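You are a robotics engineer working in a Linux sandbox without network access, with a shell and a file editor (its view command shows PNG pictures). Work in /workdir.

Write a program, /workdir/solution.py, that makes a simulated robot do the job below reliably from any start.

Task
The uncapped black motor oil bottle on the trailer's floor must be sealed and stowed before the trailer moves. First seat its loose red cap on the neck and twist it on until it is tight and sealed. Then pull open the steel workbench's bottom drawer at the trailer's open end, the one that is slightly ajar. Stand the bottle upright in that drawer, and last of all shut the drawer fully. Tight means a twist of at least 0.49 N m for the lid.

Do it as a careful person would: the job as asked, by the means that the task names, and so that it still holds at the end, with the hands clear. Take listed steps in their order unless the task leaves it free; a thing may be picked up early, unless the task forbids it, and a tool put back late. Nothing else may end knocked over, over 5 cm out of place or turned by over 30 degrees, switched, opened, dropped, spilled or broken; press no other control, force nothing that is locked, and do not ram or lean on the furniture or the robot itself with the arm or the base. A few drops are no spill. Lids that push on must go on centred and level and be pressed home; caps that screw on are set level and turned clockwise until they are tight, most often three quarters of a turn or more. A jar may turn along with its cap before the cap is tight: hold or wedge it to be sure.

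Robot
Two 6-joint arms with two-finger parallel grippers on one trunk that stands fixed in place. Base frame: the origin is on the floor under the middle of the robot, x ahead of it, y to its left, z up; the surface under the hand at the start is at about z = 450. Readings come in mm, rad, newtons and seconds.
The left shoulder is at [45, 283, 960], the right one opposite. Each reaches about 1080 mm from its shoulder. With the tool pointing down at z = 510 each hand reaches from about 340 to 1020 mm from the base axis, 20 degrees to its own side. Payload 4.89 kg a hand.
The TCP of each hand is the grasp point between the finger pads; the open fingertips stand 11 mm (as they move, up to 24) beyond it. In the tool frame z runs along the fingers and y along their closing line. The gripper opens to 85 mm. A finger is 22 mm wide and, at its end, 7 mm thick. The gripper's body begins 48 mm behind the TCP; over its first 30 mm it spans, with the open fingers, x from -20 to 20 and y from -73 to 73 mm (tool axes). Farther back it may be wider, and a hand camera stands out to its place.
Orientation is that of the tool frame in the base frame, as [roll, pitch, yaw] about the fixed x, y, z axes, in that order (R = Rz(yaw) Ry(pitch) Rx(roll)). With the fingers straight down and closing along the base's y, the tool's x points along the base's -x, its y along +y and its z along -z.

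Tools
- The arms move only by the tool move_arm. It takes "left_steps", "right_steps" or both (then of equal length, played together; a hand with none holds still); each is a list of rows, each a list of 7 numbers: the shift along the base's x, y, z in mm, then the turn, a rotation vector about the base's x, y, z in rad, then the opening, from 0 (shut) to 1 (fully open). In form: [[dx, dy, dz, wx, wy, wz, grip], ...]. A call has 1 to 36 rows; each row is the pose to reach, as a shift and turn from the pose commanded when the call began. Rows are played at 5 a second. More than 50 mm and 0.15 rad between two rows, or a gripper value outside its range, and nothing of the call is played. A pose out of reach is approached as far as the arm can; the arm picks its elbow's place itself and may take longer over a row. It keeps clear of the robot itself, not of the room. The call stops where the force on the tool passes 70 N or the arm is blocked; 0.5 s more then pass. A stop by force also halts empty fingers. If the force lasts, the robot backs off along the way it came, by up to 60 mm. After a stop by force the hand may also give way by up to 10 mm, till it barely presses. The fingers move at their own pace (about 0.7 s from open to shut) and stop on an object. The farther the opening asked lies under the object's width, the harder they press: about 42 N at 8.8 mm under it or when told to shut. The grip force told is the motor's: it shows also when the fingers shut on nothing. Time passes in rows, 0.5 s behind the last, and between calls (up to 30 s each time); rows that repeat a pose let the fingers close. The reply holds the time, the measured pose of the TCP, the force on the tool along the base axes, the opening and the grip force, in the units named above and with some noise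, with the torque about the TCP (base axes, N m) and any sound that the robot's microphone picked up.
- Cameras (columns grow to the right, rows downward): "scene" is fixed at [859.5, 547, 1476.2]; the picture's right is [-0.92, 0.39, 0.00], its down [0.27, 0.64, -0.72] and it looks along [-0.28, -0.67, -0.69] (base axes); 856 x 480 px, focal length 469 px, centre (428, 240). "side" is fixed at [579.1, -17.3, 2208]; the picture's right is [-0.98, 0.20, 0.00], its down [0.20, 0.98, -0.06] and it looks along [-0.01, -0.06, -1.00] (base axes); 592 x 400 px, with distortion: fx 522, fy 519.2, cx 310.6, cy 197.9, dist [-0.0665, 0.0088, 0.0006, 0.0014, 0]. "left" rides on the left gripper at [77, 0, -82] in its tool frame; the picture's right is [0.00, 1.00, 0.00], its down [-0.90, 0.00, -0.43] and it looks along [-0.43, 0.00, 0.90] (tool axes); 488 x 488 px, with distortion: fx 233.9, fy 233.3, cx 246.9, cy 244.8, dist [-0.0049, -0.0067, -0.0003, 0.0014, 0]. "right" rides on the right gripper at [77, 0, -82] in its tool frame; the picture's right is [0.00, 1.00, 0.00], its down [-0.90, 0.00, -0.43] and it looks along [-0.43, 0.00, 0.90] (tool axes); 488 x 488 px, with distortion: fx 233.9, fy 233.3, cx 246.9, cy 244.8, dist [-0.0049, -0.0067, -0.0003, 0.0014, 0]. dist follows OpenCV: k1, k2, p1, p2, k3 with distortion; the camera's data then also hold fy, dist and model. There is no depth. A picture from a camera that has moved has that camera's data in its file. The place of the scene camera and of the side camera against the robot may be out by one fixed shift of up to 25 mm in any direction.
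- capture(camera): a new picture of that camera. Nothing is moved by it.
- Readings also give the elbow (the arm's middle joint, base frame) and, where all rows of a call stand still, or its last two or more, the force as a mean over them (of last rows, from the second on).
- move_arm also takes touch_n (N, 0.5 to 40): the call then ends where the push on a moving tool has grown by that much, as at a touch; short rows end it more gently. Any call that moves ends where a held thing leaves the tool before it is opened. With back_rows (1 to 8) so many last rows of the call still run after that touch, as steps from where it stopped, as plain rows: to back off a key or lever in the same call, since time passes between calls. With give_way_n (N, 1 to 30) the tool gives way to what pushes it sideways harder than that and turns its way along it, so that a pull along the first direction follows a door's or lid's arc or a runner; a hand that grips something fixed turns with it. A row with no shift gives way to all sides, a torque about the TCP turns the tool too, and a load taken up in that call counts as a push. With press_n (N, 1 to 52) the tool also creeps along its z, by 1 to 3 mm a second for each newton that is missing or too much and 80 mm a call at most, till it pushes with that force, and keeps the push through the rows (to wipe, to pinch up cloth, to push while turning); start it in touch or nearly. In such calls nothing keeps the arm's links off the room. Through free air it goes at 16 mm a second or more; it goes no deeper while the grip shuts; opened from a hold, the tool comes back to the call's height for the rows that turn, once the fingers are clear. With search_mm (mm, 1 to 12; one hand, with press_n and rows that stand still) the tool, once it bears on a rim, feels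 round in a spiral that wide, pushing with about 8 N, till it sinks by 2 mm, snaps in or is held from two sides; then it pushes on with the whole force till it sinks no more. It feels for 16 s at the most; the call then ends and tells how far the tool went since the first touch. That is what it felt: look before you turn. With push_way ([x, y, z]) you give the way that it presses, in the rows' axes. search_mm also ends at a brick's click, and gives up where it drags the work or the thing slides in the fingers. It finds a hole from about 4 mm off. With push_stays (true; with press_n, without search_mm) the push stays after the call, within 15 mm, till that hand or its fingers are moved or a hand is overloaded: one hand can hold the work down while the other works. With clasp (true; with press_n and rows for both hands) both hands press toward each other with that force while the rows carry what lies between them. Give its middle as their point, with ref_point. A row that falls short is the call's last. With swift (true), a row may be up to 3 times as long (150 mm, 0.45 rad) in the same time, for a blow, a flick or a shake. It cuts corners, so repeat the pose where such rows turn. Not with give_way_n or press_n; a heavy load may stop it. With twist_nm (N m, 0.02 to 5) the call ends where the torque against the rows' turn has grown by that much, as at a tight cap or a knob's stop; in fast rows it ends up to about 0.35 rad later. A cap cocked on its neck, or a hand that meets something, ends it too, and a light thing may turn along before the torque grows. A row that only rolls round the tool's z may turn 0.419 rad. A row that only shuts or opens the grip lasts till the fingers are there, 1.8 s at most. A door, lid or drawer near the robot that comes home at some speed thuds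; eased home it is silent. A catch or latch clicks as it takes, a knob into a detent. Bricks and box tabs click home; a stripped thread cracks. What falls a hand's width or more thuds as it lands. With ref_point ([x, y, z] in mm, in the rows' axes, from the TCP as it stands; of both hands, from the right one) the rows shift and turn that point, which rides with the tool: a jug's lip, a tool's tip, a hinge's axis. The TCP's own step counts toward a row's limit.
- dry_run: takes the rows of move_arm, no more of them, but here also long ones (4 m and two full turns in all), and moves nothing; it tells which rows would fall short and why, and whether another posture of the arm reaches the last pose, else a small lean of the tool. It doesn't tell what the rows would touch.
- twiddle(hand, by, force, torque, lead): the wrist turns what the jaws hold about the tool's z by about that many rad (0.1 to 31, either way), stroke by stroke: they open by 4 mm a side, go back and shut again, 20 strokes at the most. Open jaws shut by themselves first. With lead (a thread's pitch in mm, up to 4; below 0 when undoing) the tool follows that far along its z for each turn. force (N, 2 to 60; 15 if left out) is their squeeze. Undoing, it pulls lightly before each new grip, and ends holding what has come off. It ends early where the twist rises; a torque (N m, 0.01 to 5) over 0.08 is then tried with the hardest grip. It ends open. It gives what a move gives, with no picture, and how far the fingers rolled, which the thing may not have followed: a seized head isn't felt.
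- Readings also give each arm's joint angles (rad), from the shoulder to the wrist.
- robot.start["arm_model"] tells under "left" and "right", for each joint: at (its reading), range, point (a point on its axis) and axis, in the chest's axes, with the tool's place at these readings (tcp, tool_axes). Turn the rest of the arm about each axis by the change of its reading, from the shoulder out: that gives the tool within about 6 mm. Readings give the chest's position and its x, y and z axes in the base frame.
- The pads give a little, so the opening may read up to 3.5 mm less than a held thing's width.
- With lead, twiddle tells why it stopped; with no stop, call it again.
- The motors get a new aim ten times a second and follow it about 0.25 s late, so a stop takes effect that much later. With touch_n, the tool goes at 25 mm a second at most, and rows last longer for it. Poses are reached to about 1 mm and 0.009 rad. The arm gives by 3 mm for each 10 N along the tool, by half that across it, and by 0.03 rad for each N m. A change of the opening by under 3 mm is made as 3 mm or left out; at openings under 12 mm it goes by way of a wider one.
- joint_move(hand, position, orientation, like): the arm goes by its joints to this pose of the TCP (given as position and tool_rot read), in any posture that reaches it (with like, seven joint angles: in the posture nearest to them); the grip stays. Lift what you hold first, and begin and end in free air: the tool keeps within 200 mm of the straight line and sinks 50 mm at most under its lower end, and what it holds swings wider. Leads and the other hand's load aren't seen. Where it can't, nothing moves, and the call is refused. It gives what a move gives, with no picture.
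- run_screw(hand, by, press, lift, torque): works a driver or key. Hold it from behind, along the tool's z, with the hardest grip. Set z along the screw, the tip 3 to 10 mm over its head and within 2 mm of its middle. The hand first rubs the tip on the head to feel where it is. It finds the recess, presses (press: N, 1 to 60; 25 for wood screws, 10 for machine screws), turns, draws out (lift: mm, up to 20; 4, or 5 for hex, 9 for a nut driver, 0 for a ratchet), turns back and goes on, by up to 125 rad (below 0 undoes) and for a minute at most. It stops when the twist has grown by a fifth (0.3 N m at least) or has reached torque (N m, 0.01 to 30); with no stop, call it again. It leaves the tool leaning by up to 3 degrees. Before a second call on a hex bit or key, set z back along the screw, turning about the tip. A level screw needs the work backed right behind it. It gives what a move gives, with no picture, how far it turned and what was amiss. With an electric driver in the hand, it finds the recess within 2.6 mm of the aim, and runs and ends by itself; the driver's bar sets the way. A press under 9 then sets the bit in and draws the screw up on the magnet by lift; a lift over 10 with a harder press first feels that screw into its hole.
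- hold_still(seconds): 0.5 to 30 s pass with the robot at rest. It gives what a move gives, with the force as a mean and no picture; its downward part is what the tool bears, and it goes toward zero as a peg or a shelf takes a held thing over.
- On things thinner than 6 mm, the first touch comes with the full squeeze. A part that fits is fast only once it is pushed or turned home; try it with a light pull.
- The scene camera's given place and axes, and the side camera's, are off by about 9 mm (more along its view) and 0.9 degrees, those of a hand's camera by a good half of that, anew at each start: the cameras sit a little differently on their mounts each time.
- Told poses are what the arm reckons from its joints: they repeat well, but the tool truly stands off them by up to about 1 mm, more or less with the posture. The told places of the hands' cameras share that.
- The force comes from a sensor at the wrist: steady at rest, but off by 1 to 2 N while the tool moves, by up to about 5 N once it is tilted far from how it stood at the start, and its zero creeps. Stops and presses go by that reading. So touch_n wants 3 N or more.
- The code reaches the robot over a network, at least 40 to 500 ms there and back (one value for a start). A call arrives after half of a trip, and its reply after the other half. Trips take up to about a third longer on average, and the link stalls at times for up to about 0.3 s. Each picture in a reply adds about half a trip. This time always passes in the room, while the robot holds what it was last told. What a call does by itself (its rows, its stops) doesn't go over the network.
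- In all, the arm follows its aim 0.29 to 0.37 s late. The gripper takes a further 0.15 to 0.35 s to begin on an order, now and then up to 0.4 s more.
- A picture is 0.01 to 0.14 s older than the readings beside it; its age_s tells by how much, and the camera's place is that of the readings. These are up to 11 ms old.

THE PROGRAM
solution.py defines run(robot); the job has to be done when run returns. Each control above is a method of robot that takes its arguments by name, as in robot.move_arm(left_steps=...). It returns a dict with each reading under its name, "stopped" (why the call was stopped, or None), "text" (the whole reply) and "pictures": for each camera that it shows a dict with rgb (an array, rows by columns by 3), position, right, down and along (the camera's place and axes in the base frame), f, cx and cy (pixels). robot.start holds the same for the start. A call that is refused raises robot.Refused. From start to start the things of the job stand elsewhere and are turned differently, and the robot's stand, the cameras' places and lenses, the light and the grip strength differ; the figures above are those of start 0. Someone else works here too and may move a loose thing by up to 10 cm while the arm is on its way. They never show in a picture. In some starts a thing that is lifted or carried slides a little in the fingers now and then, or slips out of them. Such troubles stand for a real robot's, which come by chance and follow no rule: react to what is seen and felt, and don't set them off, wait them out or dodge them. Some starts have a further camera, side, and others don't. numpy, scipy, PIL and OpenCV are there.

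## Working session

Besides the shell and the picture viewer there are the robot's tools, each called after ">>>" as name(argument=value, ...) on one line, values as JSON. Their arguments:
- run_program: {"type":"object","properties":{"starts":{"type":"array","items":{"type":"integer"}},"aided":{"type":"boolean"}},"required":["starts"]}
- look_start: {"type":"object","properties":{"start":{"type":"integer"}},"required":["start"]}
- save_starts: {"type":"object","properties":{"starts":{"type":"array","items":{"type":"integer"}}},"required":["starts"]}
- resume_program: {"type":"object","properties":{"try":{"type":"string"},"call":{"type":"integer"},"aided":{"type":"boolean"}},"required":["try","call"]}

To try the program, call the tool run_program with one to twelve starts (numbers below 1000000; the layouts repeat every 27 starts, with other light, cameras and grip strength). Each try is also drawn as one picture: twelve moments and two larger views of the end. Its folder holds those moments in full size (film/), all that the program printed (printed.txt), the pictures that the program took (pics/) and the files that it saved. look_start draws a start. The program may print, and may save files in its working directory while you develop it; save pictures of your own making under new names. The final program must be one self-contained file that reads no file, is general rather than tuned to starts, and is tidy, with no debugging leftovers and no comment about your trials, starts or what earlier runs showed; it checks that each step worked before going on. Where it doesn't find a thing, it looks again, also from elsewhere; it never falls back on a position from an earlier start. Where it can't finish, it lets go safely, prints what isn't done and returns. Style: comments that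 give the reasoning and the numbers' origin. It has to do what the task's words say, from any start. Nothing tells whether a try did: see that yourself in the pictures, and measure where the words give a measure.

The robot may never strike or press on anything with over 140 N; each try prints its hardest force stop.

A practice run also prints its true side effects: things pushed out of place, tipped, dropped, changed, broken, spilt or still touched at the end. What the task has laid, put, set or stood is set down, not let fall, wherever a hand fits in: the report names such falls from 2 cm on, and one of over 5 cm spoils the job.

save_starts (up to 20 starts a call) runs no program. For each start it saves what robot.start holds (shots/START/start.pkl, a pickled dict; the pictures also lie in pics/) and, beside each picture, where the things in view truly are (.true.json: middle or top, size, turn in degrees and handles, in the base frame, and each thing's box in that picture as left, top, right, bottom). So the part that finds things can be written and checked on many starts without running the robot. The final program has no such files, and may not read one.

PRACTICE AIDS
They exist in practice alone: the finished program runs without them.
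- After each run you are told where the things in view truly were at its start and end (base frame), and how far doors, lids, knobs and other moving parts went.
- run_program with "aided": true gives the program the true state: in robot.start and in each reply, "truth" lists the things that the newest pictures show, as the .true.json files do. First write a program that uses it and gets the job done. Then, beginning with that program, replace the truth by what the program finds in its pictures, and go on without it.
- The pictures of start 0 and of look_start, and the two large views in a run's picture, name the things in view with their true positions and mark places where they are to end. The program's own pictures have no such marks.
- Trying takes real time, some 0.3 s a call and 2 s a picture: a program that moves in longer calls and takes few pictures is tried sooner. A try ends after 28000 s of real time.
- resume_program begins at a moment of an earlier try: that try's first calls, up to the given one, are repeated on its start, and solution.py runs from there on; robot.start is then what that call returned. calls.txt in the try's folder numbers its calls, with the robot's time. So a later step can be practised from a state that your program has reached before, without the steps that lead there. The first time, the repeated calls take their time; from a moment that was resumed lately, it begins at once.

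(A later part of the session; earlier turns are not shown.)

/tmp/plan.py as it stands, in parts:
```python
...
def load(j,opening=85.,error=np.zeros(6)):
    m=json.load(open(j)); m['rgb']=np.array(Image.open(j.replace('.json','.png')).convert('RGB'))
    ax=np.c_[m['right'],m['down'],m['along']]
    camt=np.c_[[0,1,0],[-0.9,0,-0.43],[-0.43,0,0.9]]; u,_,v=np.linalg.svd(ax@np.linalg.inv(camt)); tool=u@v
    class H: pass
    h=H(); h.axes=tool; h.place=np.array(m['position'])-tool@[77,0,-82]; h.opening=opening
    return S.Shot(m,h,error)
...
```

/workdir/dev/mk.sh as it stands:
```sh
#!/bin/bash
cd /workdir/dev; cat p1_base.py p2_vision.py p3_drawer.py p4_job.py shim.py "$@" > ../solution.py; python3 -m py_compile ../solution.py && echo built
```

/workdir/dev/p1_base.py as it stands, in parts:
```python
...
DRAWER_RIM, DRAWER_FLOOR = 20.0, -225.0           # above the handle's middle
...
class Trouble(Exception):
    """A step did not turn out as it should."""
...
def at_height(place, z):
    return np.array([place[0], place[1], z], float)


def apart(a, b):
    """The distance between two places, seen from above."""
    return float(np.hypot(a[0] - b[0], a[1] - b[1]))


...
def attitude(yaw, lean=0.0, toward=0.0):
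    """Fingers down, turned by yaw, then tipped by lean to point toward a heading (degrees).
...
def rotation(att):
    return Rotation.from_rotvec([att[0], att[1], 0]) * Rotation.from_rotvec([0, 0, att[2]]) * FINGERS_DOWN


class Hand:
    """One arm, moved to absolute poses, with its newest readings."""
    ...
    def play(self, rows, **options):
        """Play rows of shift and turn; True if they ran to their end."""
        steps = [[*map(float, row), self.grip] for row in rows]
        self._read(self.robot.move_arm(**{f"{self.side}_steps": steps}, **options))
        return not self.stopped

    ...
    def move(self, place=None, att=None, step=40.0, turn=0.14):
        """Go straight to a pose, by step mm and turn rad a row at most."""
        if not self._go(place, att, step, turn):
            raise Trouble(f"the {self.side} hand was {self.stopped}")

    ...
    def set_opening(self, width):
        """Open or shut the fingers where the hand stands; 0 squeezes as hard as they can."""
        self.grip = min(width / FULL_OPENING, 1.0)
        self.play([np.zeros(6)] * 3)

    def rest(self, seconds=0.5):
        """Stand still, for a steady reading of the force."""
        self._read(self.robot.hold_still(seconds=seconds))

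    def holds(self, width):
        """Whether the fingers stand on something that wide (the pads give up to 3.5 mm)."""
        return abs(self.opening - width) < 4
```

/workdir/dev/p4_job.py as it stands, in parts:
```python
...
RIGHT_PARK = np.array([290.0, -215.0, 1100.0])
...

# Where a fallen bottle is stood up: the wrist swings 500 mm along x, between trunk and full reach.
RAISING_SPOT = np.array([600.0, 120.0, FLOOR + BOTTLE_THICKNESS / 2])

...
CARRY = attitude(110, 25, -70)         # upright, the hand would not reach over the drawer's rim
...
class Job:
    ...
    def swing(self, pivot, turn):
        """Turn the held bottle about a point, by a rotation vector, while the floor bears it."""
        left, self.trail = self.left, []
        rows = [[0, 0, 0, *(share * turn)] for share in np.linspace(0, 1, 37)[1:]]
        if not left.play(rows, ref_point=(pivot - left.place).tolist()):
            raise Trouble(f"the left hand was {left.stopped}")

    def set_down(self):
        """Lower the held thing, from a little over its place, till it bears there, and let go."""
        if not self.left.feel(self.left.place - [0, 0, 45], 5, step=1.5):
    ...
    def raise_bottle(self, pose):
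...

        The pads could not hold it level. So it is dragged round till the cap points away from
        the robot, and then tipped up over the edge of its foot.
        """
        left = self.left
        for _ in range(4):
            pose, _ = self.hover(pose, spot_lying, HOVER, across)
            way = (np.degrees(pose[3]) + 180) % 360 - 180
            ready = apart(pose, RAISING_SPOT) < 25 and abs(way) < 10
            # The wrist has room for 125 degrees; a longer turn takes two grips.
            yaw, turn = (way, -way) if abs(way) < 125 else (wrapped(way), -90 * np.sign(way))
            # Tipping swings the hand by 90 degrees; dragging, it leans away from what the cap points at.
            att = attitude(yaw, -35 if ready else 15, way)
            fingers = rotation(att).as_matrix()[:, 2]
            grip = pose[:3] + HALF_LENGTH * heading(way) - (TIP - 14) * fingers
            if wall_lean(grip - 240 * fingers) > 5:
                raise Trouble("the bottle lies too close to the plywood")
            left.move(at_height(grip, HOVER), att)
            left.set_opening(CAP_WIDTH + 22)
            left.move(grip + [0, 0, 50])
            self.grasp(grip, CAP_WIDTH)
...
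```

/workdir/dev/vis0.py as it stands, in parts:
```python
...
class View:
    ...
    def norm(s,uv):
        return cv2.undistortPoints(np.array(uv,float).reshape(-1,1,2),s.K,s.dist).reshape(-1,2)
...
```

>>> resume_program(try="020_start124", call=145, aided=true)

```text
start 124: the program ran to its end; ended at 455 s after 105 calls; force stops 0; side effects: none; picture: runs/022_start124/film.png
truly, at the start (base frame, mm): motor oil bottle middle [643.0, 290.0, 561.0], turned -120.0 degrees; steel workbench near bottom drawer middle [713.0, -532.0, 696.0], slid to 40.0 (shut 0.0, open 320.0); tie-down strap middle [375.0, -479.0, 975.0]; bottle jack box middle [478.0, 628.0, 1105.0], turned -84.0 degrees
truly, at the end (base frame, mm): motor oil bottle middle [472.0, 118.0, 561.0], turned -93.0 degrees; steel workbench near bottom drawer middle [713.0, -529.0, 696.0], slid to 42.3 (shut 0.0, open 320.0); lid middle [472.0, 118.0, 666.0], turned 82.0 degrees; tie-down strap middle [375.0, -479.0, 975.0]
truly, parts that move: steel workbench near bottom drawer slides from 0 (shut) to 320 (open) mm: 40 at the start, 40 to 319.8 on the way, 42.3 at the end; steel workbench near fourth drawer slides from 0 (shut) to 320 (open) mm: 0 at the start, 0 to 0 on the way, 0 at the end; steel workbench near third drawer slides from 0 (shut) to 320 (open) mm: 0 at the start, 0 to 0 on the way, 0 at the end; steel workbench near second drawer slides from 0 (shut) to 320 (open) mm: 0 at the start, 0 to 0 on the way, 0 at the end; generator ignition switch turns from 0 (shut) to 50 (open) degrees: -0 at the start, -0 to -0 on the way, -0 at the end; generator starter handle slides from 0 (shut) to 280 (open) mm: -0 at the start, -0 to -0 on the way,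 -0 at the end
Trouble: a thing is no longer where it was seen.
Trouble: the left hand can't reach [466. 121. 733.].
Trouble: the left hand can't reach [466. 121. 950.].
Trouble: the left hand can't reach [466. 121. 728.].
Trouble: the left hand can't reach [466. 121. 950.].
Trouble: the left hand can't reach [466. 121. 728.].
Trouble: the left hand can't reach [466. 121. 950.].
Trouble: the left hand can't reach [466. 121. 728.].
Trouble: the left hand can't reach [466. 121. 950.].
Trouble: the left hand can't reach [466. 121. 950.].
Not done: stand the bottle in the drawer, shut the drawer.
```

```bash
cd /workdir && grep -n "raise_bottle" runs/022_start124/log.txt | cut -c1-330 | sed 's/attempt>stow_bottle>fetch_bottle>//' ; grep "lying" runs/022_start124/log.txt
```

```text
52:49 t=372.8 raise_bottle>hover>shot_from>move left n=17 {} p=[723.4, 49.2, 727.5] F=[-0.2, -0.3, 0.0] T=[0.03, -0.02, 0.03] o=85.2 q6=-0.304  
55:51 t=374.7 raise_bottle>move left n=3 {} p=[807.4, -13.9, 728.6] F=[-0.3, 0.6, -0.2] T=[-0.11, -0.03, 0.04] o=85.2 q6=-0.283  
56:52 t=376.8 raise_bottle>set_opening left n=3 {} p=[807.5, -13.5, 728.3] F=[-0.5, 0.5, -0.1] T=[-0.09, -0.05, 0.04] o=61.2 q6=-0.283  
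57:53 t=378.7 raise_bottle>move left n=5 {} p=[808.4, -12.9, 537.5] F=[0.8, -0.4, -0.1] T=[0.04, 0.11, 0.04] o=61.2 q6=-0.283  
58:54 t=381.6 raise_bottle>grasp>feel left n=10 {'touch_n': 5} p=[808.0, -13.0, 488.0] F=[0.0, 0.5, 0.8] T=[-0.06, 0.03, 0.04] o=61.2 q6=-0.283  
59:55 t=383.5 raise_bottle>grasp>set_opening left n=3 {} p=[808.1, -13.1, 487.8] F=[0.2, 1.1, 1.2] T=[-0.13, 0.05, 0.01] o=39.3 q6=-0.283  
60:56 t=388.0 raise_bottle>carry>move left n=18 {} p=[685.1, 56.7, 487.8] F=[2.2, -2.0, 0.4] T=[0.04, 0.08, 0.03] o=39.3 q6=-0.319  
61:57 t=396.1 raise_bottle>swing left n=36 {'ref_point': [-85.10000000000002, 63.3, -9.800000000000011]} p=[705.4, 120.0, 488.0] F=[-0.4, -0.1, -0.8] T=[0.11, 0.0, -0.09] o=39.3 q6=0.257  
62:58 t=398.0 raise_bottle>release>set_opening left n=3 {} p=[705.4, 120.1, 488.0] F=[0.0, -0.2, -0.5] T=[0.0, -0.02, 0.06] o=61.2 q6=0.265  
63:59 t=399.7 raise_bottle>release>move left n=4 {} p=[704.7, 120.2, 547.4] F=[0.4, 0.3, -0.9] T=[-0.05, 0.05, 0.02] o=61.2 q6=0.265  
64:60 t=401.6 raise_bottle>release>set_opening left n=3 {} p=[704.9, 120.2, 547.4] F=[0.5, 0.1, -1.4] T=[-0.03, 0.05, 0.03] o=85.2 q6=0.265  
65:61 t=403.4 raise_bottle>hover>shot_from>move left n=5 {} p=[704.7, 120.1, 728.2] F=[0.3, 0.1, -1.2] T=[-0.02, 0.02, 0.03] o=85.2 q6=0.265  
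66:62 t=404.9 raise_bottle>hover>shot_from>move left n=3 {} p=[600.3, 120.1, 727.9] F=[0.5, 0.1, -0.1] T=[-0.03, 0.09, 0.02] o=85.2 q6=0.283  
69:64 t=407.3 raise_bottle>move left n=5 {} p=[712.9, 119.0, 727.9] F=[0.2, 0.2, 1.7] T=[-0.03, -0.11, 0.01] o=85.2 q6=0.164  
70:65 t=409.2 raise_bottle>set_opening left n=3 {} p=[713.3, 119.2, 727.9] F=[0.4, 0.2, 2.1] T=[-0.03, -0.12, 0.01] o=61.2 q6=0.164  
71:66 t=411.1 raise_bottle>move left n=5 {} p=[713.5, 119.4, 535.9] F=[0.2, 1.0, 1.7] T=[-0.11, -0.11, 0.06] o=61.2 q6=0.164  
72:67 t=414.0 raise_bottle>grasp>feel left n=10 {'touch_n': 5} p=[713.1, 119.6, 486.4] F=[0.6, 1.0, 2.5] T=[-0.12, -0.12, 0.08] o=61.2 q6=0.164  
73:68 t=416.1 raise_bottle>grasp>set_opening left n=3 {} p=[713.2, 119.6, 486.5] F=[0.6, 0.7, 2.2] T=[-0.08, -0.11, 0.05] o=39.3 q6=0.164  
74:69 t=424.4 raise_bottle>swing left n=36 {'ref_point': [-221.62897829377954, 1.3529394672609385, -36.5]} p=[465.8, 120.7, 673.2] F=[1.0, 0.1, -8.4] T=[-0.01, 0.16, 0.1] o=39.3 q6=0.367  ["left hand out of reach, approached as far as the arm can: row 36 (row 36: the arm would meet the robot's bo
75:70 t=426.3 raise_bottle>release>set_opening left n=3 {} p=[466.3, 121.4, 672.7] F=[0.9, 0.1, -0.1] T=[-0.03, 0.07, 0.09] o=61.2 q6=0.365  
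76:71 t=427.3 raise_bottle>release>move left n=4 {} p=[466.0, 121.1, 675.8] F=[0.7, 0.1, -0.2] T=[-0.03, 0.05, 0.09] o=61.2 q6=0.365  ["left hand out of reach, approached as far as the arm can: row 1 (row 1: the arm would meet the robot's body; short by 12.0 mm and 0.0 rad)"]
   # lying 5 [815. -18. 478.] 325 [722.96  48.92 478.     5.65] 0.76 5.9
   # lying 1 [818. -18. 478.] 325 [723.17  49.6  478.     5.65] 0.87 8.7
   # lying 1 [716. 123. 478.] 5 [599.57 120.22 478.    -0.01] 0.73 9.1
```

View /workdir/runs/022_start124/film.png

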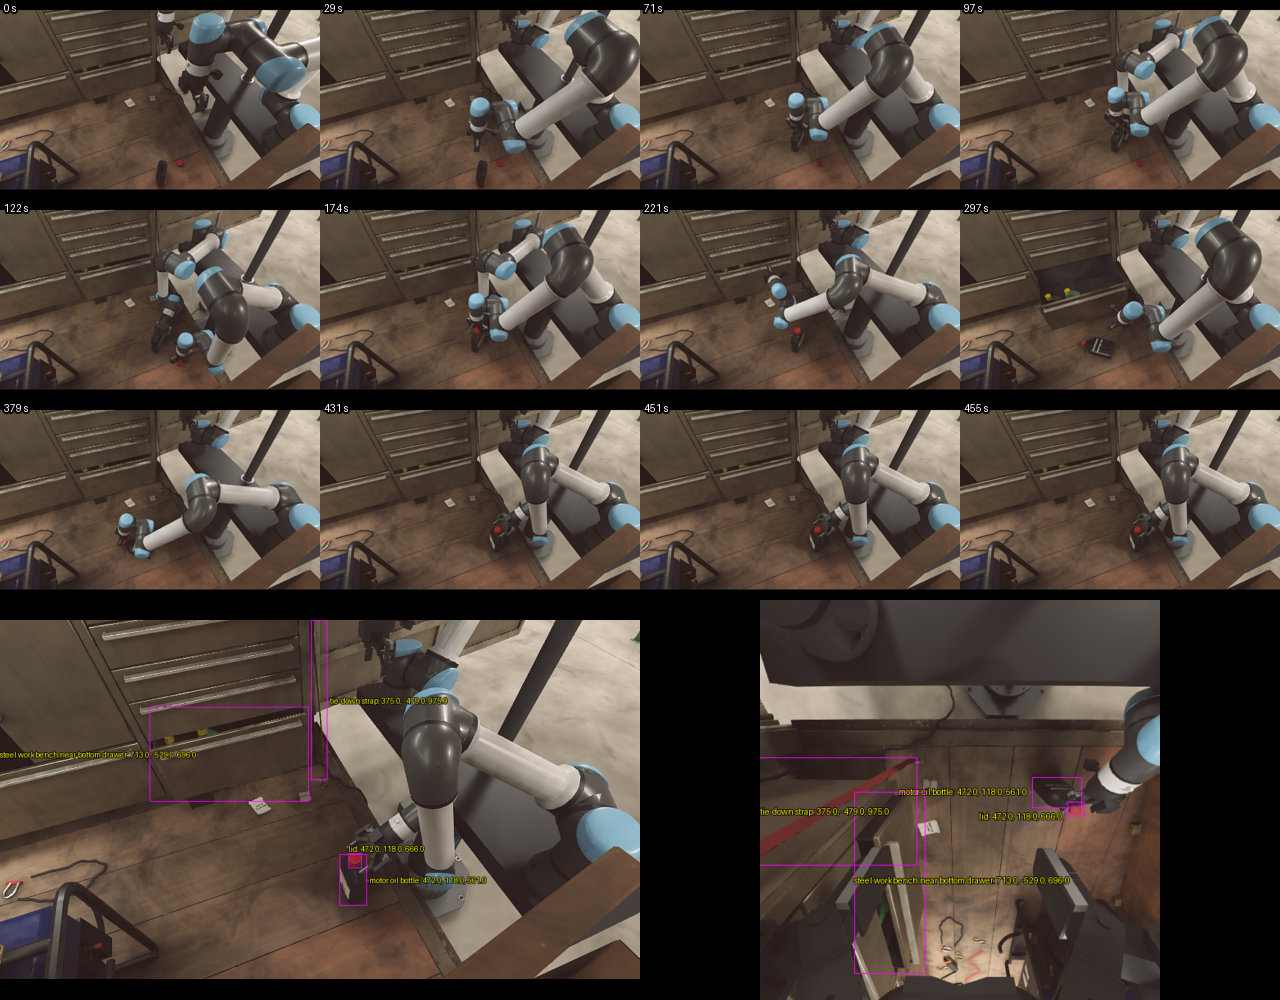

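```bash
cd /workdir/dev && cat > dry.py <<'EOF'


def run(robot):
    left=Hand(robot,'left'); Hand(robot,'right').move(RIGHT_PARK,attitude(0))
    left.move(np.array([650.,120,750]),attitude(0))
    import re
    for y in (60,120,180):
      for L0 in (15,25,35):
        line=[]
        for x in range(580,761,20):
            edge=np.array([x-108.,y,450]); rows=[]
            def row(p,a): rows.append([*map(float,p-left.place),*map(float,(rotation(a)*rotation(left.att).inv()).as_rotvec()),1.0])
            for k,th in enumerate((0,0,30,60,75,90,90)):
                a=attitude(0,th-L0,0); c=edge+Rotation.from_rotvec([0,-np.radians(th),0]).apply([216,0,28.5])
                row(c-10*rotation(a).as_matrix()[:,2]+[0,0,240*(k==0)+60*(k==6)],a)
            t=robot.dry_run(left_steps=rows)['text']
            line.append(f"{x}:{','.join(sorted(set(re.findall(r'row (\d+)',t)))) or 'ok'}")
        print(y,L0,' '.join(line))
    print(t[:600])
EOF
python3 --version; ./mk.sh dry.py
```

```text
Python 3.13.15
built
```

>>> run_program(starts=[124], aided=true)

```text
start 124: the program ran to its end; ended at 27 s after 92 calls; force stops 0; side effects: none; picture: runs/023_start124/film.png
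truly, at the start (base frame, mm): motor oil bottle middle [643.0, 290.0, 561.0], turned -120.0 degrees; steel workbench near bottom drawer middle [713.0, -532.0, 696.0], slid to 40.0 (shut 0.0, open 320.0); tie-down strap middle [375.0, -479.0, 975.0]; bottle jack box middle [478.0, 628.0, 1105.0], turned -84.0 degrees
truly, at the end (base frame, mm): motor oil bottle middle [643.0, 290.0, 561.0], turned -120.0 degrees; steel workbench near bottom drawer middle [713.0, -532.0, 696.0], slid to 40.0 (shut 0.0, open 320.0); steel workbench near bottom drawer inside top [713.0, -595.0, 610.0], turned -180.0 degrees; tie-down strap middle [375.0, -479.0, 975.0]; lid middle [500.0, 250.0, 461.0], turned -90.0 degrees
truly, parts that move: steel workbench near bottom drawer slides from 0 (shut) to 320 (open) mm: 40 at the start, 40 to 40 on the way, 40 at the end
60 15 580:6 600:7 620:ok 640:ok 660:ok 680:ok 700:ok 720:2 740:2 760:1
60 25 580:6 600:7 620:ok 640:ok 660:ok 680:2 700:1 720:1 740:1 760:1
60 35 580:6 600:6 620:2 640:2 660:1 680:1 700:1 720:1 740:1 760:1
120 15 580:6 600:7 620:ok 640:ok 660:ok 680:ok 700:ok 720:ok 740:2 760:2
120 25 580:6 600:7 620:ok 640:ok 660:ok 680:ok 700:2 720:1 740:1 760:1
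120 35 580:6 600:6 620:ok 640:2 660:2 680:1 700:1 720:1 740:1 760:1
180 15 580:6 600:6 620:6 640:6 660:6 680:6 700:ok 720:ok 740:ok 760:2
180 25 580:6 600:7 620:ok 640:ok 660:ok 680:ok 700:ok 720:2 740:1 760:1
180 35 580:6 600:6 620:ok 640:ok 660:2 680:2 700:1 720:1 740:1 760:1
left hand would fall short: row 1, 2, 3 (row 1: joint 3 at its end (1 is at the shoulder); short by 48.0 mm and 0.122 rad; another posture of the arm reaches the last pose)
```

```bash
cd /workdir/dev && python - <<'EOF'
def sub(f,a,b):
    s=open(f).read(); assert s.count(a)==1,(f,a,s.count(a)); open(f,'w').write(s.replace(a,b))
f='p4_job.py'
sub(f,'''# Where a fallen bottle is stood up: the wrist swings 500 mm along x, between trunk and full reach.
RAISING_SPOT = np.array([600.0,''','''# Where a fallen bottle is stood up: the wrist then swings from 30 mm within its reach to 30 mm
# short of the robot's chest.
RAISING_SPOT = np.array([650.0,''')
sub(f,"apart(pose, RAISING_SPOT) < 25 and abs(way) < 10","apart(pose, RAISING_SPOT) < 15 and abs(way) < 6")
sub(f,"-35 if ready else 15","-25 if ready else 15")
sub(f,'''        left, self.trail = self.left, []
        rows = [[0, 0, 0, *(share * turn)] for share in np.linspace(0, 1, 37)[1:]]
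        if not left.play(rows, ref_point=(pivot - left.place).tolist()):
            raise Trouble(f"the left hand was {left.stopped}")
''','''        left, self.trail = self.left, []
        aim = pivot + Rotation.from_rotvec(turn).apply(left.place - pivot)
        left.play([[0, 0, 0, *(share * turn)] for share in np.linspace(0, 1, 37)[1:]],
                  ref_point=(pivot - left.place).tolist())
        if np.linalg.norm(left.place - aim) > 15 or not left.holds(self.held):
            raise Trouble("the bottle did not swing round")
''')
EOF
cat > inj_bottle.py <<'EOF'


import zlib
_take=Job.take_bottle; _done=[]
def _tb(self):
    hang=_take(self)
    if _done: return hang
    _done.append(1)
    rng=np.random.default_rng(zlib.crc32(self.robot.start['pictures']['left']['rgb'].tobytes()))
    mode=rng.choice(['tilt','tilt','high','drawer']); left=self.left
    way=rng.uniform(-180,180); 
    if mode=='tilt':
        yaw=rng.uniform(-80,30); tilt=rng.uniform(18,25); side=rng.choice([0,180])
        a=CARRY+np.radians([0,0,yaw]); left.move(left.place+[rng.uniform(-30,30),rng.uniform(0,40),30],a,step=10,turn=0.07)
        left.move(att=a+attitude(0,tilt,135+yaw+side),turn=0.05); info=(yaw,tilt,side)
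    elif mode=='high':
        h=rng.uniform(60,400); left.move(left.place+[0,0,h],step=20); left.move(att=CARRY+attitude(0,rng.uniform(0,8),way),turn=0.05); info=(h,way)
    else:
        over=hang[2]+30+self.handle[2]+DRAWER_RIM; h=rng.uniform(40,100)
        left.move(at_height(left.place,over),step=20); left.move(at_height(self.berth+hang,over),step=15); left.move(self.berth+hang+[0,0,h],step=15); info=(h,)
    left.set_opening(70); print('INJECT',mode,np.round(info)); left.rest(2)
    raise Trouble('injected')
Job.take_bottle=_tb
EOF
./mk.sh inj_bottle.py; cat ../summ.py
```

```text
built
import json,glob,pickle,sys,os
import numpy as np
seen={}
for s in sorted(int(x) for x in os.listdir('shots')):
    d=pickle.load(open(f'shots/{s}/start.pkl','rb'))
    T={}
    for f in glob.glob(f'shots/{s}/pics/*.true.json'):
        for t in json.load(open(f))['things']: T[t['name']]=t
    b=T.get('motor oil bottle'); dr=T.get('steel workbench near bottom drawer')
    p=d['pictures']['left']; q=d['pictures']['right']
    print(s,'L',d['left_position'],'R',d['right_position'],'b',b['centre'][:2],b['yaw'],b['size'],'dr',dr['handles'],dr['now'],'cam',np.round(p['position']-d['left_position']),np.round(p['along'],2),p['f'],p['rgb'].shape[:2],np.round(q['position']-d['right_position']),q['f'])
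    for n,t in T.items():
        if n not in seen: seen[n]=(s,{k:v for k,v in t.items() if k not in('name','box','moves')})
for n,v in seen.items(): print(n,v)
```

>>> run_program(starts=[0,1,2,3,4,5,6,7], aided=true)

```text
start 0: the program ran to its end; ended at 418 s after 249 calls; force stops 0; side effects: oil bottle tipped; oil bottle was dropped, not set down; picture: runs/024_start0/film.png
truly, at the start (base frame, mm): motor oil bottle middle [631.0, 198.0, 561.0], turned -43.0 degrees; steel workbench near bottom drawer middle [713.0, -532.0, 696.0], slid to 40.0 (shut 0.0, open 320.0); tie-down strap middle [375.0, -479.0, 975.0]; plywood board middle [830.0, 592.0, 880.0], turned -80.0 degrees
truly, at the end (base frame, mm): motor oil bottle middle [369.0, 90.0, 479.0], turned 95.0 degrees; steel workbench near bottom drawer middle [713.0, -531.0, 696.0], slid to 41.0 (shut 0.0, open 320.0); tie-down strap middle [375.0, -479.0, 975.0]
truly, parts that move: steel workbench near bottom drawer slides from 0 (shut) to 320 (open) mm: 40 at the start, 39.9 to 319.8 on the way, 41 at the end; steel workbench near fourth drawer slides from 0 (shut) to 320 (open) mm: 0 at the start, 0 to 0 on the way, 0 at the end; steel workbench near third drawer slides from 0 (shut) to 320 (open) mm: 0 at the start, 0 to 0 on the way, 0 at the end; steel workbench near second drawer slides from 0 (shut) to 320 (open) mm: 0 at the start, 0 to 0 on the way, 0 at the end; generator starter handle slides from 0 (shut) to 280 (open) mm: -0 at the start, -0 to -0 on the way, -0 at the end
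The cap is tight: 0.72 N m.
The drawer is open: 319 mm.
INJECT high [293. 152.]
Trouble: injected.
Trouble: a thing is no longer where it was seen.
Trouble: the bottle is nowhere to be seen.
Trouble: a thing is no longer where it was seen.
Trouble: the bottle is nowhere to be seen.
Not done: stand the bottle in the drawer, shut the drawer.

start 1: the program ran to its end; ended at 436 s after 227 calls; force stops 0; side effects: oil bottle tipped; oil bottle was dropped, not set down; picture: runs/024_start1/film.png
truly, at the start (base frame, mm): motor oil bottle middle [438.0, 90.0, 561.0], turned 103.0 degrees; steel workbench near bottom drawer middle [713.0, -532.0, 696.0], slid to 40.0 (shut 0.0, open 320.0); steel workbench near bottom drawer inside top [713.0, -595.0, 610.0], turned -180.0 degrees; tie-down strap middle [375.0, -479.0, 975.0]
truly, at the end (base frame, mm): motor oil bottle middle [677.0, 231.0, 479.0], turned 168.0 degrees; steel workbench near bottom drawer middle [713.0, -531.0, 696.0], slid to 40.6 (shut 0.0, open 320.0); steel workbench near bottom drawer inside top [713.0, -594.0, 610.0], turned -180.0 degrees; tie-down strap middle [375.0, -479.0, 975.0]
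truly, parts that move: steel workbench near bottom drawer slides from 0 (shut) to 320 (open) mm: 40 at the start, 40 to 319.8 on the way, 40.6 at the end; steel workbench near fourth drawer slides from 0 (shut) to 320 (open) mm: 0 at the start, 0 to 0 on the way, 0 at the end; steel workbench near third drawer slides from 0 (shut) to 320 (open) mm: 0 at the start, 0 to 0 on the way, 0 at the end; steel workbench near second drawer slides from 0 (shut) to 320 (open) mm: 0 at the start, 0 to 0 on the way, 0 at the end
The cap is tight: 0.76 N m.
The drawer is open: 319 mm.
INJECT tilt [-53.  23.   0.]
Trouble: injected.
Trouble: a thing is no longer where it was seen.
Trouble: a thing is no longer where it was seen.
Trouble: a thing is no longer where it was seen.
Trouble: a thing is no longer where it was seen.
Not done: stand the bottle in the drawer, shut the drawer.

start 2: the program ran to its end; ended at 609 s after 316 calls; force stops 0; side effects: none; picture: runs/024_start2/film.png
truly, at the start (base frame, mm): motor oil bottle middle [636.0, 101.0, 561.0], turned -79.0 degrees; steel workbench near bottom drawer middle [713.0, -532.0, 696.0], slid to 40.0 (shut 0.0, open 320.0); tie-down strap middle [375.0, -479.0, 975.0]
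truly, at the end (base frame, mm): steel workbench near bottom drawer middle [713.0, -572.0, 696.0], slid to 0.0 (shut 0.0, open 320.0); tie-down strap middle [375.0, -479.0, 975.0]
truly, parts that move: steel workbench near bottom drawer slides from 0 (shut) to 320 (open) mm: 40 at the start, 0 to 319.8 on the way, 0 at the end; steel workbench near fourth drawer slides from 0 (shut) to 320 (open) mm: 0 at the start, 0 to 0 on the way, 0 at the end; steel workbench near third drawer slides from 0 (shut) to 320 (open) mm: 0 at the start, 0 to 0 on the way, 0 at the end; steel workbench near second drawer slides from 0 (shut) to 320 (open) mm: 0 at the start, 0 to 0 on the way, 0 at the end; generator starter handle slides from 0 (shut) to 280 (open) mm: -0 at the start, -0 to -0 on the way, -0 at the end; generator ignition switch turns from 0 (shut) to 50 (open) degrees: -0 at the start, -0 to -0 on the way, -0 at the end
The cap is tight: 0.72 N m.
The drawer is open: 319 mm.
INJECT high [310. -43.]
Trouble: injected.
Trouble: a thing is no longer where it was seen.
The drawer is open: 319 mm.
The bottle stands in the drawer.
The drawer is shut: flush within 0.8 mm.
The job is done.

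start 3: the program ran to its end; ended at 710 s after 335 calls; force stops 0; side effects: none; picture: runs/024_start3/film.png
truly, at the start (base frame, mm): motor oil bottle middle [708.0, 229.0, 561.0], turned -180.0 degrees; steel workbench near bottom drawer middle [713.0, -532.0, 696.0], slid to 40.0 (shut 0.0, open 320.0); steel workbench near bottom drawer inside top [713.0, -595.0, 610.0], turned -180.0 degrees; tie-down strap middle [375.0, -479.0, 975.0]
truly, at the end (base frame, mm): steel workbench near bottom drawer middle [713.0, -572.0, 696.0], slid to 0.0 (shut 0.0, open 320.0); tie-down strap middle [375.0, -479.0, 975.0]
truly, parts that move: steel workbench near bottom drawer slides from 0 (shut) to 320 (open) mm: 40 at the start, -0 to 319.8 on the way, 0 at the end; steel workbench near fourth drawer slides from 0 (shut) to 320 (open) mm: 0 at the start, 0 to 0 on the way, 0 at the end; steel workbench near third drawer slides from 0 (shut) to 320 (open) mm: 0 at the start, 0 to 0 on the way, 0 at the end; steel workbench near second drawer slides from 0 (shut) to 320 (open) mm: 0 at the start, 0 to 0 on the way, 0 at the end; steel workbench near top drawer slides from 0 (shut) to 320 (open) mm: 0 at the start, 0 to 0 on the way, 0 at the end
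The cap is tight: 0.74 N m.
The drawer is open: 320 mm.
INJECT tilt [ 25.  22. 180.]
Trouble: injected.
Trouble: a thing is no longer where it was seen.
The drawer is open: 320 mm.
The bottle stands in the drawer.
The drawer is shut: flush within 1.2 mm.
The job is done.

start 4: the program ran to its end; ended at 408 s after 211 calls; force stops 0; side effects: none; picture: runs/024_start4/film.png
truly, at the start (base frame, mm): motor oil bottle middle [620.0, 77.0, 561.0], turned -85.0 degrees; steel workbench near bottom drawer middle [713.0, -532.0, 696.0], slid to 40.0 (shut 0.0, open 320.0); steel workbench near bottom drawer inside top [713.0, -595.0, 610.0], turned -180.0 degrees; tie-down strap middle [375.0, -479.0, 975.0]
truly, at the end (base frame, mm): motor oil bottle middle [554.0, -622.0, 721.0], turned 45.0 degrees; steel workbench near bottom drawer middle [713.0, -572.0, 696.0], slid to 0.0 (shut 0.0, open 320.0); tie-down strap middle [375.0, -479.0, 975.0]
truly, parts that move: steel workbench near bottom drawer slides from 0 (shut) to 320 (open) mm: 40 at the start, 0 to 319.8 on the way, 0 at the end; steel workbench near fourth drawer slides from 0 (shut) to 320 (open) mm: 0 at the start, 0 to 0 on the way, 0 at the end; steel workbench near third drawer slides from 0 (shut) to 320 (open) mm: 0 at the start, 0 to 0 on the way, 0 at the end; steel workbench near second drawer slides from 0 (shut) to 320 (open) mm: 0 at the start, 0 to 0 on the way, 0 at the end; steel workbench near top drawer slides from 0 (shut) to 320 (open) mm: 0 at the start, 0 to 0 on the way, 0 at the end
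The cap is tight: 0.75 N m.
The drawer is open: 320 mm.
Trouble: the left hand was stopped in row 4 (left hand): the held thing left the tool; the commanded pose is now the measured one.
The bottle stands in the drawer.
The drawer is shut: flush within 0.7 mm.
The job is done.

start 5: the program ran to its end; ended at 578 s after 293 calls; force stops 0; side effects: none; picture: runs/024_start5/film.png
truly, at the start (base frame, mm): motor oil bottle middle [516.0, 45.0, 561.0], turned 61.0 degrees; steel workbench near bottom drawer middle [713.0, -532.0, 696.0], slid to 40.0 (shut 0.0, open 320.0); steel workbench near bottom drawer inside top [713.0, -595.0, 610.0], turned -180.0 degrees; tie-down strap middle [375.0, -479.0, 975.0]; bottle jack box middle [478.0, 628.0, 1105.0], turned -84.0 degrees
truly, at the end (base frame, mm): motor oil bottle middle [553.0, -626.0, 721.0], turned 0.0 degrees; steel workbench near bottom drawer middle [713.0, -572.0, 696.0], slid to 0.0 (shut 0.0, open 320.0); tie-down strap middle [375.0, -479.0, 975.0]
truly, parts that move: steel workbench near bottom drawer slides from 0 (shut) to 320 (open) mm: 40 at the start, -0 to 319.8 on the way, 0 at the end; steel workbench near fourth drawer slides from 0 (shut) to 320 (open) mm: 0 at the start, 0 to 0 on the way, 0 at the end; steel workbench near third drawer slides from 0 (shut) to 320 (open) mm: 0 at the start, 0 to 0 on the way, 0 at the end; steel workbench near second drawer slides from 0 (shut) to 320 (open) mm: 0 at the start, 0 to 0 on the way, 0 at the end; steel workbench near top drawer slides from 0 (shut) to 320 (open) mm: 0 at the start, 0 to 0 on the way, 0 at the end
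The cap is tight: 0.71 N m.
The drawer is open: 320 mm.
INJECT tilt [-39.  24.   0.]
Trouble: injected.
Trouble: a thing is no longer where it was seen.
The drawer is open: 319 mm.
The bottle stands in the drawer.
The drawer is shut: flush within 1.1 mm.
The job is done.

start 6: the program ran to its end; ended at 379 s after 208 calls; force stops 0; side effects: none; picture: runs/024_start6/film.png
truly, at the start (base frame, mm): motor oil bottle middle [518.0, 69.0, 561.0], turned -52.0 degrees; steel workbench near bottom drawer middle [713.0, -532.0, 696.0], slid to 40.0 (shut 0.0, open 320.0); tie-down strap middle [375.0, -479.0, 975.0]
truly, at the end (base frame, mm): motor oil bottle middle [554.0, -623.0, 721.0], turned 43.0 degrees; steel workbench near bottom drawer middle [713.0, -572.0, 696.0], slid to 0.0 (shut 0.0, open 320.0); tie-down strap middle [375.0, -479.0, 975.0]
truly, parts that move: steel workbench near bottom drawer slides from 0 (shut) to 320 (open) mm: 40 at the start, 0 to 319.8 on the way, 0 at the end; steel workbench near fourth drawer slides from 0 (shut) to 320 (open) mm: 0 at the start, 0 to 0 on the way, 0 at the end; steel workbench near third drawer slides from 0 (shut) to 320 (open) mm: 0 at the start, 0 to 0 on the way, 0 at the end; steel workbench near second drawer slides from 0 (shut) to 320 (open) mm: 0 at the start, 0 to 0 on the way, 0 at the end; steel workbench near top drawer slides from 0 (shut) to 320 (open) mm: 0 at the start, 0 to 0 on the way, 0 at the end
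The cap is tight: 0.71 N m.
The drawer is open: 319 mm.
INJECT drawer [50.]
Trouble: injected.
The bottle stands in the drawer.
The drawer is shut: flush within 0.9 mm.
The job is done.

start 7: the program ran to its end; ended at 603 s after 311 calls; force stops 0; side effects: none; picture: runs/024_start7/film.png
truly, at the start (base frame, mm): motor oil bottle middle [579.0, 128.0, 561.0], turned 113.0 degrees; steel workbench near bottom drawer middle [713.0, -532.0, 696.0], slid to 40.0 (shut 0.0, open 320.0); steel workbench near bottom drawer inside top [713.0, -595.0, 610.0], turned -180.0 degrees; tie-down strap middle [375.0, -479.0, 975.0]
truly, at the end (base frame, mm): motor oil bottle middle [564.0, -553.0, 721.0], turned -93.0 degrees; steel workbench near bottom drawer middle [713.0, -572.0, 696.0], slid to 0.0 (shut 0.0, open 320.0); tie-down strap middle [375.0, -479.0, 975.0]
truly, parts that move: steel workbench near bottom drawer slides from 0 (shut) to 320 (open) mm: 40 at the start, -0 to 319.8 on the way, 0 at the end; steel workbench near fourth drawer slides from 0 (shut) to 320 (open) mm: 0 at the start, 0 to 0 on the way, 0 at the end; steel workbench near third drawer slides from 0 (shut) to 320 (open) mm: 0 at the start, 0 to 0 on the way, 0 at the end; steel workbench near second drawer slides from 0 (shut) to 320 (open) mm: 0 at the start, 0 to 0 on the way, 0 at the end; generator starter handle slides from 0 (shut) to 280 (open) mm: -0 at the start, -0 to -0 on the way, -0 at the end; generator ignition switch turns from 0 (shut) to 50 (open) degrees: -0 at the start, -0 to -0 on the way, -0 at the end; steel workbench near top drawer slides from 0 (shut) to 320 (open) mm: 0 at the start, 0 to 0 on the way, 0 at the end
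The cap is tight: 0.71 N m.
The drawer is open: 320 mm.
INJECT tilt [14. 20.  0.]
Trouble: injected.
Trouble: a thing is no longer where it was seen.
The drawer is open: 320 mm.
The bottle stands in the drawer.
The drawer is shut: flush within 0.3 mm.
The job is done.
```

```bash
cd /workdir && for s in 0 1 2 3 5 7; do echo == $s; grep "lying" runs/024_start$s/log.txt | head -12; done; grep -n "left the tool" runs/024_start4/log.txt | cut -c1-250; grep -n "raise_bottle" runs/024_start1/log.txt | cut -c1-200 | head; cat /tmp/v.py
```

```text
== 0
== 1
   # lying 5 [698. 342. 478.] 85 [676.56 227.59 478.     1.36] 0.83 8.9
   # lying 1 [698. 342. 478.] 90 [681.48 224.98 478.     1.56] 0.19 18.1
   # lying 5 [698. 342. 478.] 85 [676.42 227.47 478.     1.36] 0.8 9.0
   # lying 1 [698. 342. 478.] 90 [685.89 224.97 478.     1.78] 0.18 36.7
   # lying 5 [698. 342. 478.] 85 [676.73 227.8  478.     1.36] 0.82 8.7
   # lying 1 [698. 342. 478.] 90 [685.55 222.77 478.     1.76] 0.2 35.4
== 2
   # lying 5 [ 614. -114.  478.] 285 [605.24  -0.34 478.     4.95] 0.29 18.9
   # lying 1 [ 614. -114.  478.] 280 [611.96  -0.76 478.     4.7 ] 0.84 6.3
   # lying 1 [ 614. -108.  478.] 275 [612.26   0.48 478.     4.71] 0.69 2.3
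   # lying 1 [767. 123. 478.] 0 [650.28 118.62 478.     0.01] 0.79 9.3
== 3
   # lying 5 [452. 102. 478.] 175 [559.36  74.66 478.     2.9 ] 0.74 3.1
   # lying 1 [455. 102. 478.] 175 [559.81  75.44 478.     2.9 ] 0.75 0.9
   # lying 1 [680. 234. 478.] 65 [647.91 122.29 478.     1.28] 0.46 8.3
   # lying 1 [767. 120. 478.] 355 [650.39 116.76 478.     6.31] 0.73 8.7
== 5
   # lying 5 [671. 162. 478.] 25 [563.29 106.32 478.     0.73] 0.05 32.0
== 7
   # lying 5 [674. -78. 478.] 310 [607.54  13.04 478.     5.37] 0.64 5.4
   # lying 1 [680. -78. 478.] 310 [608.59  13.24 478.     5.37] 0.68 7.9
   # lying 1 [764. 123. 478.] 0 [648.83 119.96 478.    -0.01] 0.86 8.1
151:134 t=259.1 attempt>stow_bottle>_tb>move left n=4 {} p=[582.5, 82.3, 721.2] F=[0.6, 0.5, 0.0] T=[-0.06, 0.04, -0.07] o=5.2 q6=2.344 stopped in row 4 (left hand): the held thing left the tool; the commanded pose is now the measured one 
201:182 t=353.9 attempt>stow_bottle>fetch_bottle>raise_bottle>hover>shot_from>move left n=17 {} p=[650.9, 152.6, 787.4] F=[-0.2, 0.1, 1.2] T=[-0.03, -0.02, 0.02] o=85.3 q6=-0.188  
202:183 t=357.6 attempt>stow_bottle>fetch_bottle>raise_bottle>hover>shot_from>move left n=14 {} p=[676.5, 227.5, 728.2] F=[-0.4, -0.4, 0.4] T=[0.05, -0.07, 0.03] o=85.3 q6=1.457  
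220:200 t=387.8 attempt>stow_bottle>fetch_bottle>raise_bottle>hover>shot_from>move left n=17 {} p=[650.9, 152.1, 787.3] F=[-0.6, -0.1, 0.6] T=[-0.01, -0.06, 0.04] o=85.3 q6=-0.19  
221:201 t=391.5 attempt>stow_bottle>fetch_bottle>raise_bottle>hover>shot_from>move left n=14 {} p=[676.9, 227.7, 728.6] F=[-0.5, -0.3, 0.3] T=[0.02, -0.08, 0.04] o=85.3 q6=1.454  
239:218 t=421.7 attempt>stow_bottle>fetch_bottle>raise_bottle>hover>shot_from>move left n=17 {} p=[651.2, 152.3, 786.9] F=[-0.5, 0.1, 0.4] T=[-0.03, -0.06, 0.01] o=85.3 q6=-0.192  
240:219 t=425.4 attempt>stow_bottle>fetch_bottle>raise_bottle>hover>shot_from>move left n=14 {} p=[676.2, 227.4, 728.8] F=[-0.6, 0.2, 0.4] T=[-0.04, -0.11, 0.03] o=85.3 q6=1.456  
import sys; sys.path.insert(0,'/workdir/dev')
import os; os.chdir('/workdir/dev')
import pickle,numpy as np,cv2
run=sys.argv[1]; idx=[int(a) for a in sys.argv[2:]]
P=pickle.load(open(f'/workdir/runs/{run}/shots.pkl','rb')); print(len(P))
ims=[np.clip(255*(P[i]['rgb']/255.)**.75,0,255).astype(np.uint8) for i in idx]
for im,i in zip(ims,idx): cv2.putText(im,str(i%len(P)),(5,20),0,.7,(255,255,0),2)
n=min(len(ims),4) if len(ims)!=6 else 3
while len(ims)%n: ims.append(ims[0]*0)
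cv2.imwrite('/tmp/m.png',np.vstack([np.hstack(ims[k:k+n]) for k in range(0,len(ims),n)])[...,::-1])
```

```bash
cd /workdir && python - <<'EOF'
import pickle,numpy as np,cv2
def get(run,calls):
    P=pickle.load(open(f'/workdir/runs/{run}/shots.pkl','rb'))
    return P
P0=get('024_start0',0); P1=get('024_start1',0); P2=get('024_start2',0); P3=get('024_start3',0)
for n,P in (('0',P0),('1',P1),('2',P2),('3',P3)):
    print(n,[(i,p['call'],p['left_pose'][0].round().astype(int).tolist()) for i,p in enumerate(P) if 30<i<48 and p['left_pose'][0][1]>-30])
EOF
```

```text
0 [(32, 149, [589, 78, 748]), (33, 151, [589, 78, 748]), (34, 156, [600, -10, 1130]), (35, 158, [600, -10, 1049]), (36, 160, [600, -10, 970]), (37, 162, [600, -10, 890]), (38, 164, [600, -10, 810]), (39, 176, [620, 100, 950]), (40, 178, [561, 130, 850]), (41, 180, [480, 119, 830]), (42, 182, [600, 80, 850]), (43, 184, [619, 60, 860]), (44, 186, [750, 200, 949]), (46, 190, [480, 0, 930]), (47, 192, [560, 220, 900])]
1 [(31, 146, [588, 72, 748]), (32, 148, [588, 72, 748]), (33, 153, [600, -10, 1131]), (34, 155, [600, -10, 1049]), (35, 157, [600, -11, 970]), (36, 159, [600, -10, 890]), (37, 161, [600, -10, 810]), (38, 173, [620, 100, 950]), (39, 175, [560, 131, 850]), (40, 177, [480, 120, 830]), (41, 179, [600, 80, 850]), (42, 181, [620, 60, 859]), (43, 184, [676, 228, 728]), (44, 186, [676, 228, 728]), (45, 191, [619, 100, 950]), (46, 193, [560, 130, 850]), (47, 195, [480, 120, 830])]
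2 [(31, 148, [591, 73, 748]), (32, 150, [591, 73, 748]), (33, 155, [600, -10, 1131]), (34, 157, [600, -10, 1049]), (35, 159, [600, -10, 970]), (36, 161, [600, -11, 890]), (37, 163, [599, -10, 810]), (38, 175, [619, 99, 951]), (39, 177, [561, 130, 850]), (40, 179, [480, 120, 830]), (41, 181, [600, 81, 850]), (42, 183, [619, 60, 859]), (43, 186, [612, -1, 728]), (44, 200, [650, 120, 728]), (45, 212, [514, 117, 748])]
3 [(32, 153, [589, 74, 749]), (33, 155, [589, 74, 749]), (34, 160, [600, -10, 1130]), (35, 162, [600, -10, 1050]), (36, 164, [600, -10, 970]), (37, 166, [600, -10, 890]), (38, 168, [600, -10, 810]), (39, 180, [620, 100, 950]), (40, 182, [560, 130, 850]), (41, 184, [480, 120, 830]), (42, 186, [600, 80, 850]), (43, 188, [620, 60, 859]), (44, 190, [559, 74, 728]), (45, 204, [650, 119, 728]), (46, 217, [651, 120, 728]), (47, 229, [514, 114, 748])]
```

```bash
cd /workdir && python - <<'EOF'
import pickle,numpy as np,cv2
ims=[]
for run,idx in (('024_start0',(39,40,41,42,46)),('024_start1',(43,)),('024_start2',(38,)),('024_start3',(45,))):
    P=pickle.load(open(f'/workdir/runs/{run}/shots.pkl','rb'))
    for i in idx:
        im=cv2.resize(np.clip(255*(P[i]['rgb']/255.)**.75,0,255).astype(np.uint8),(366,366)); cv2.putText(im,f'{run[-1]}:{i}',(5,20),0,.7,(255,255,0),2); ims.append(im)
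cv2.imwrite('/tmp/m.png',np.vstack([np.hstack(ims[k:k+4]) for k in (0,4)])[...,::-1])
EOF
```

```text
(no output)
```

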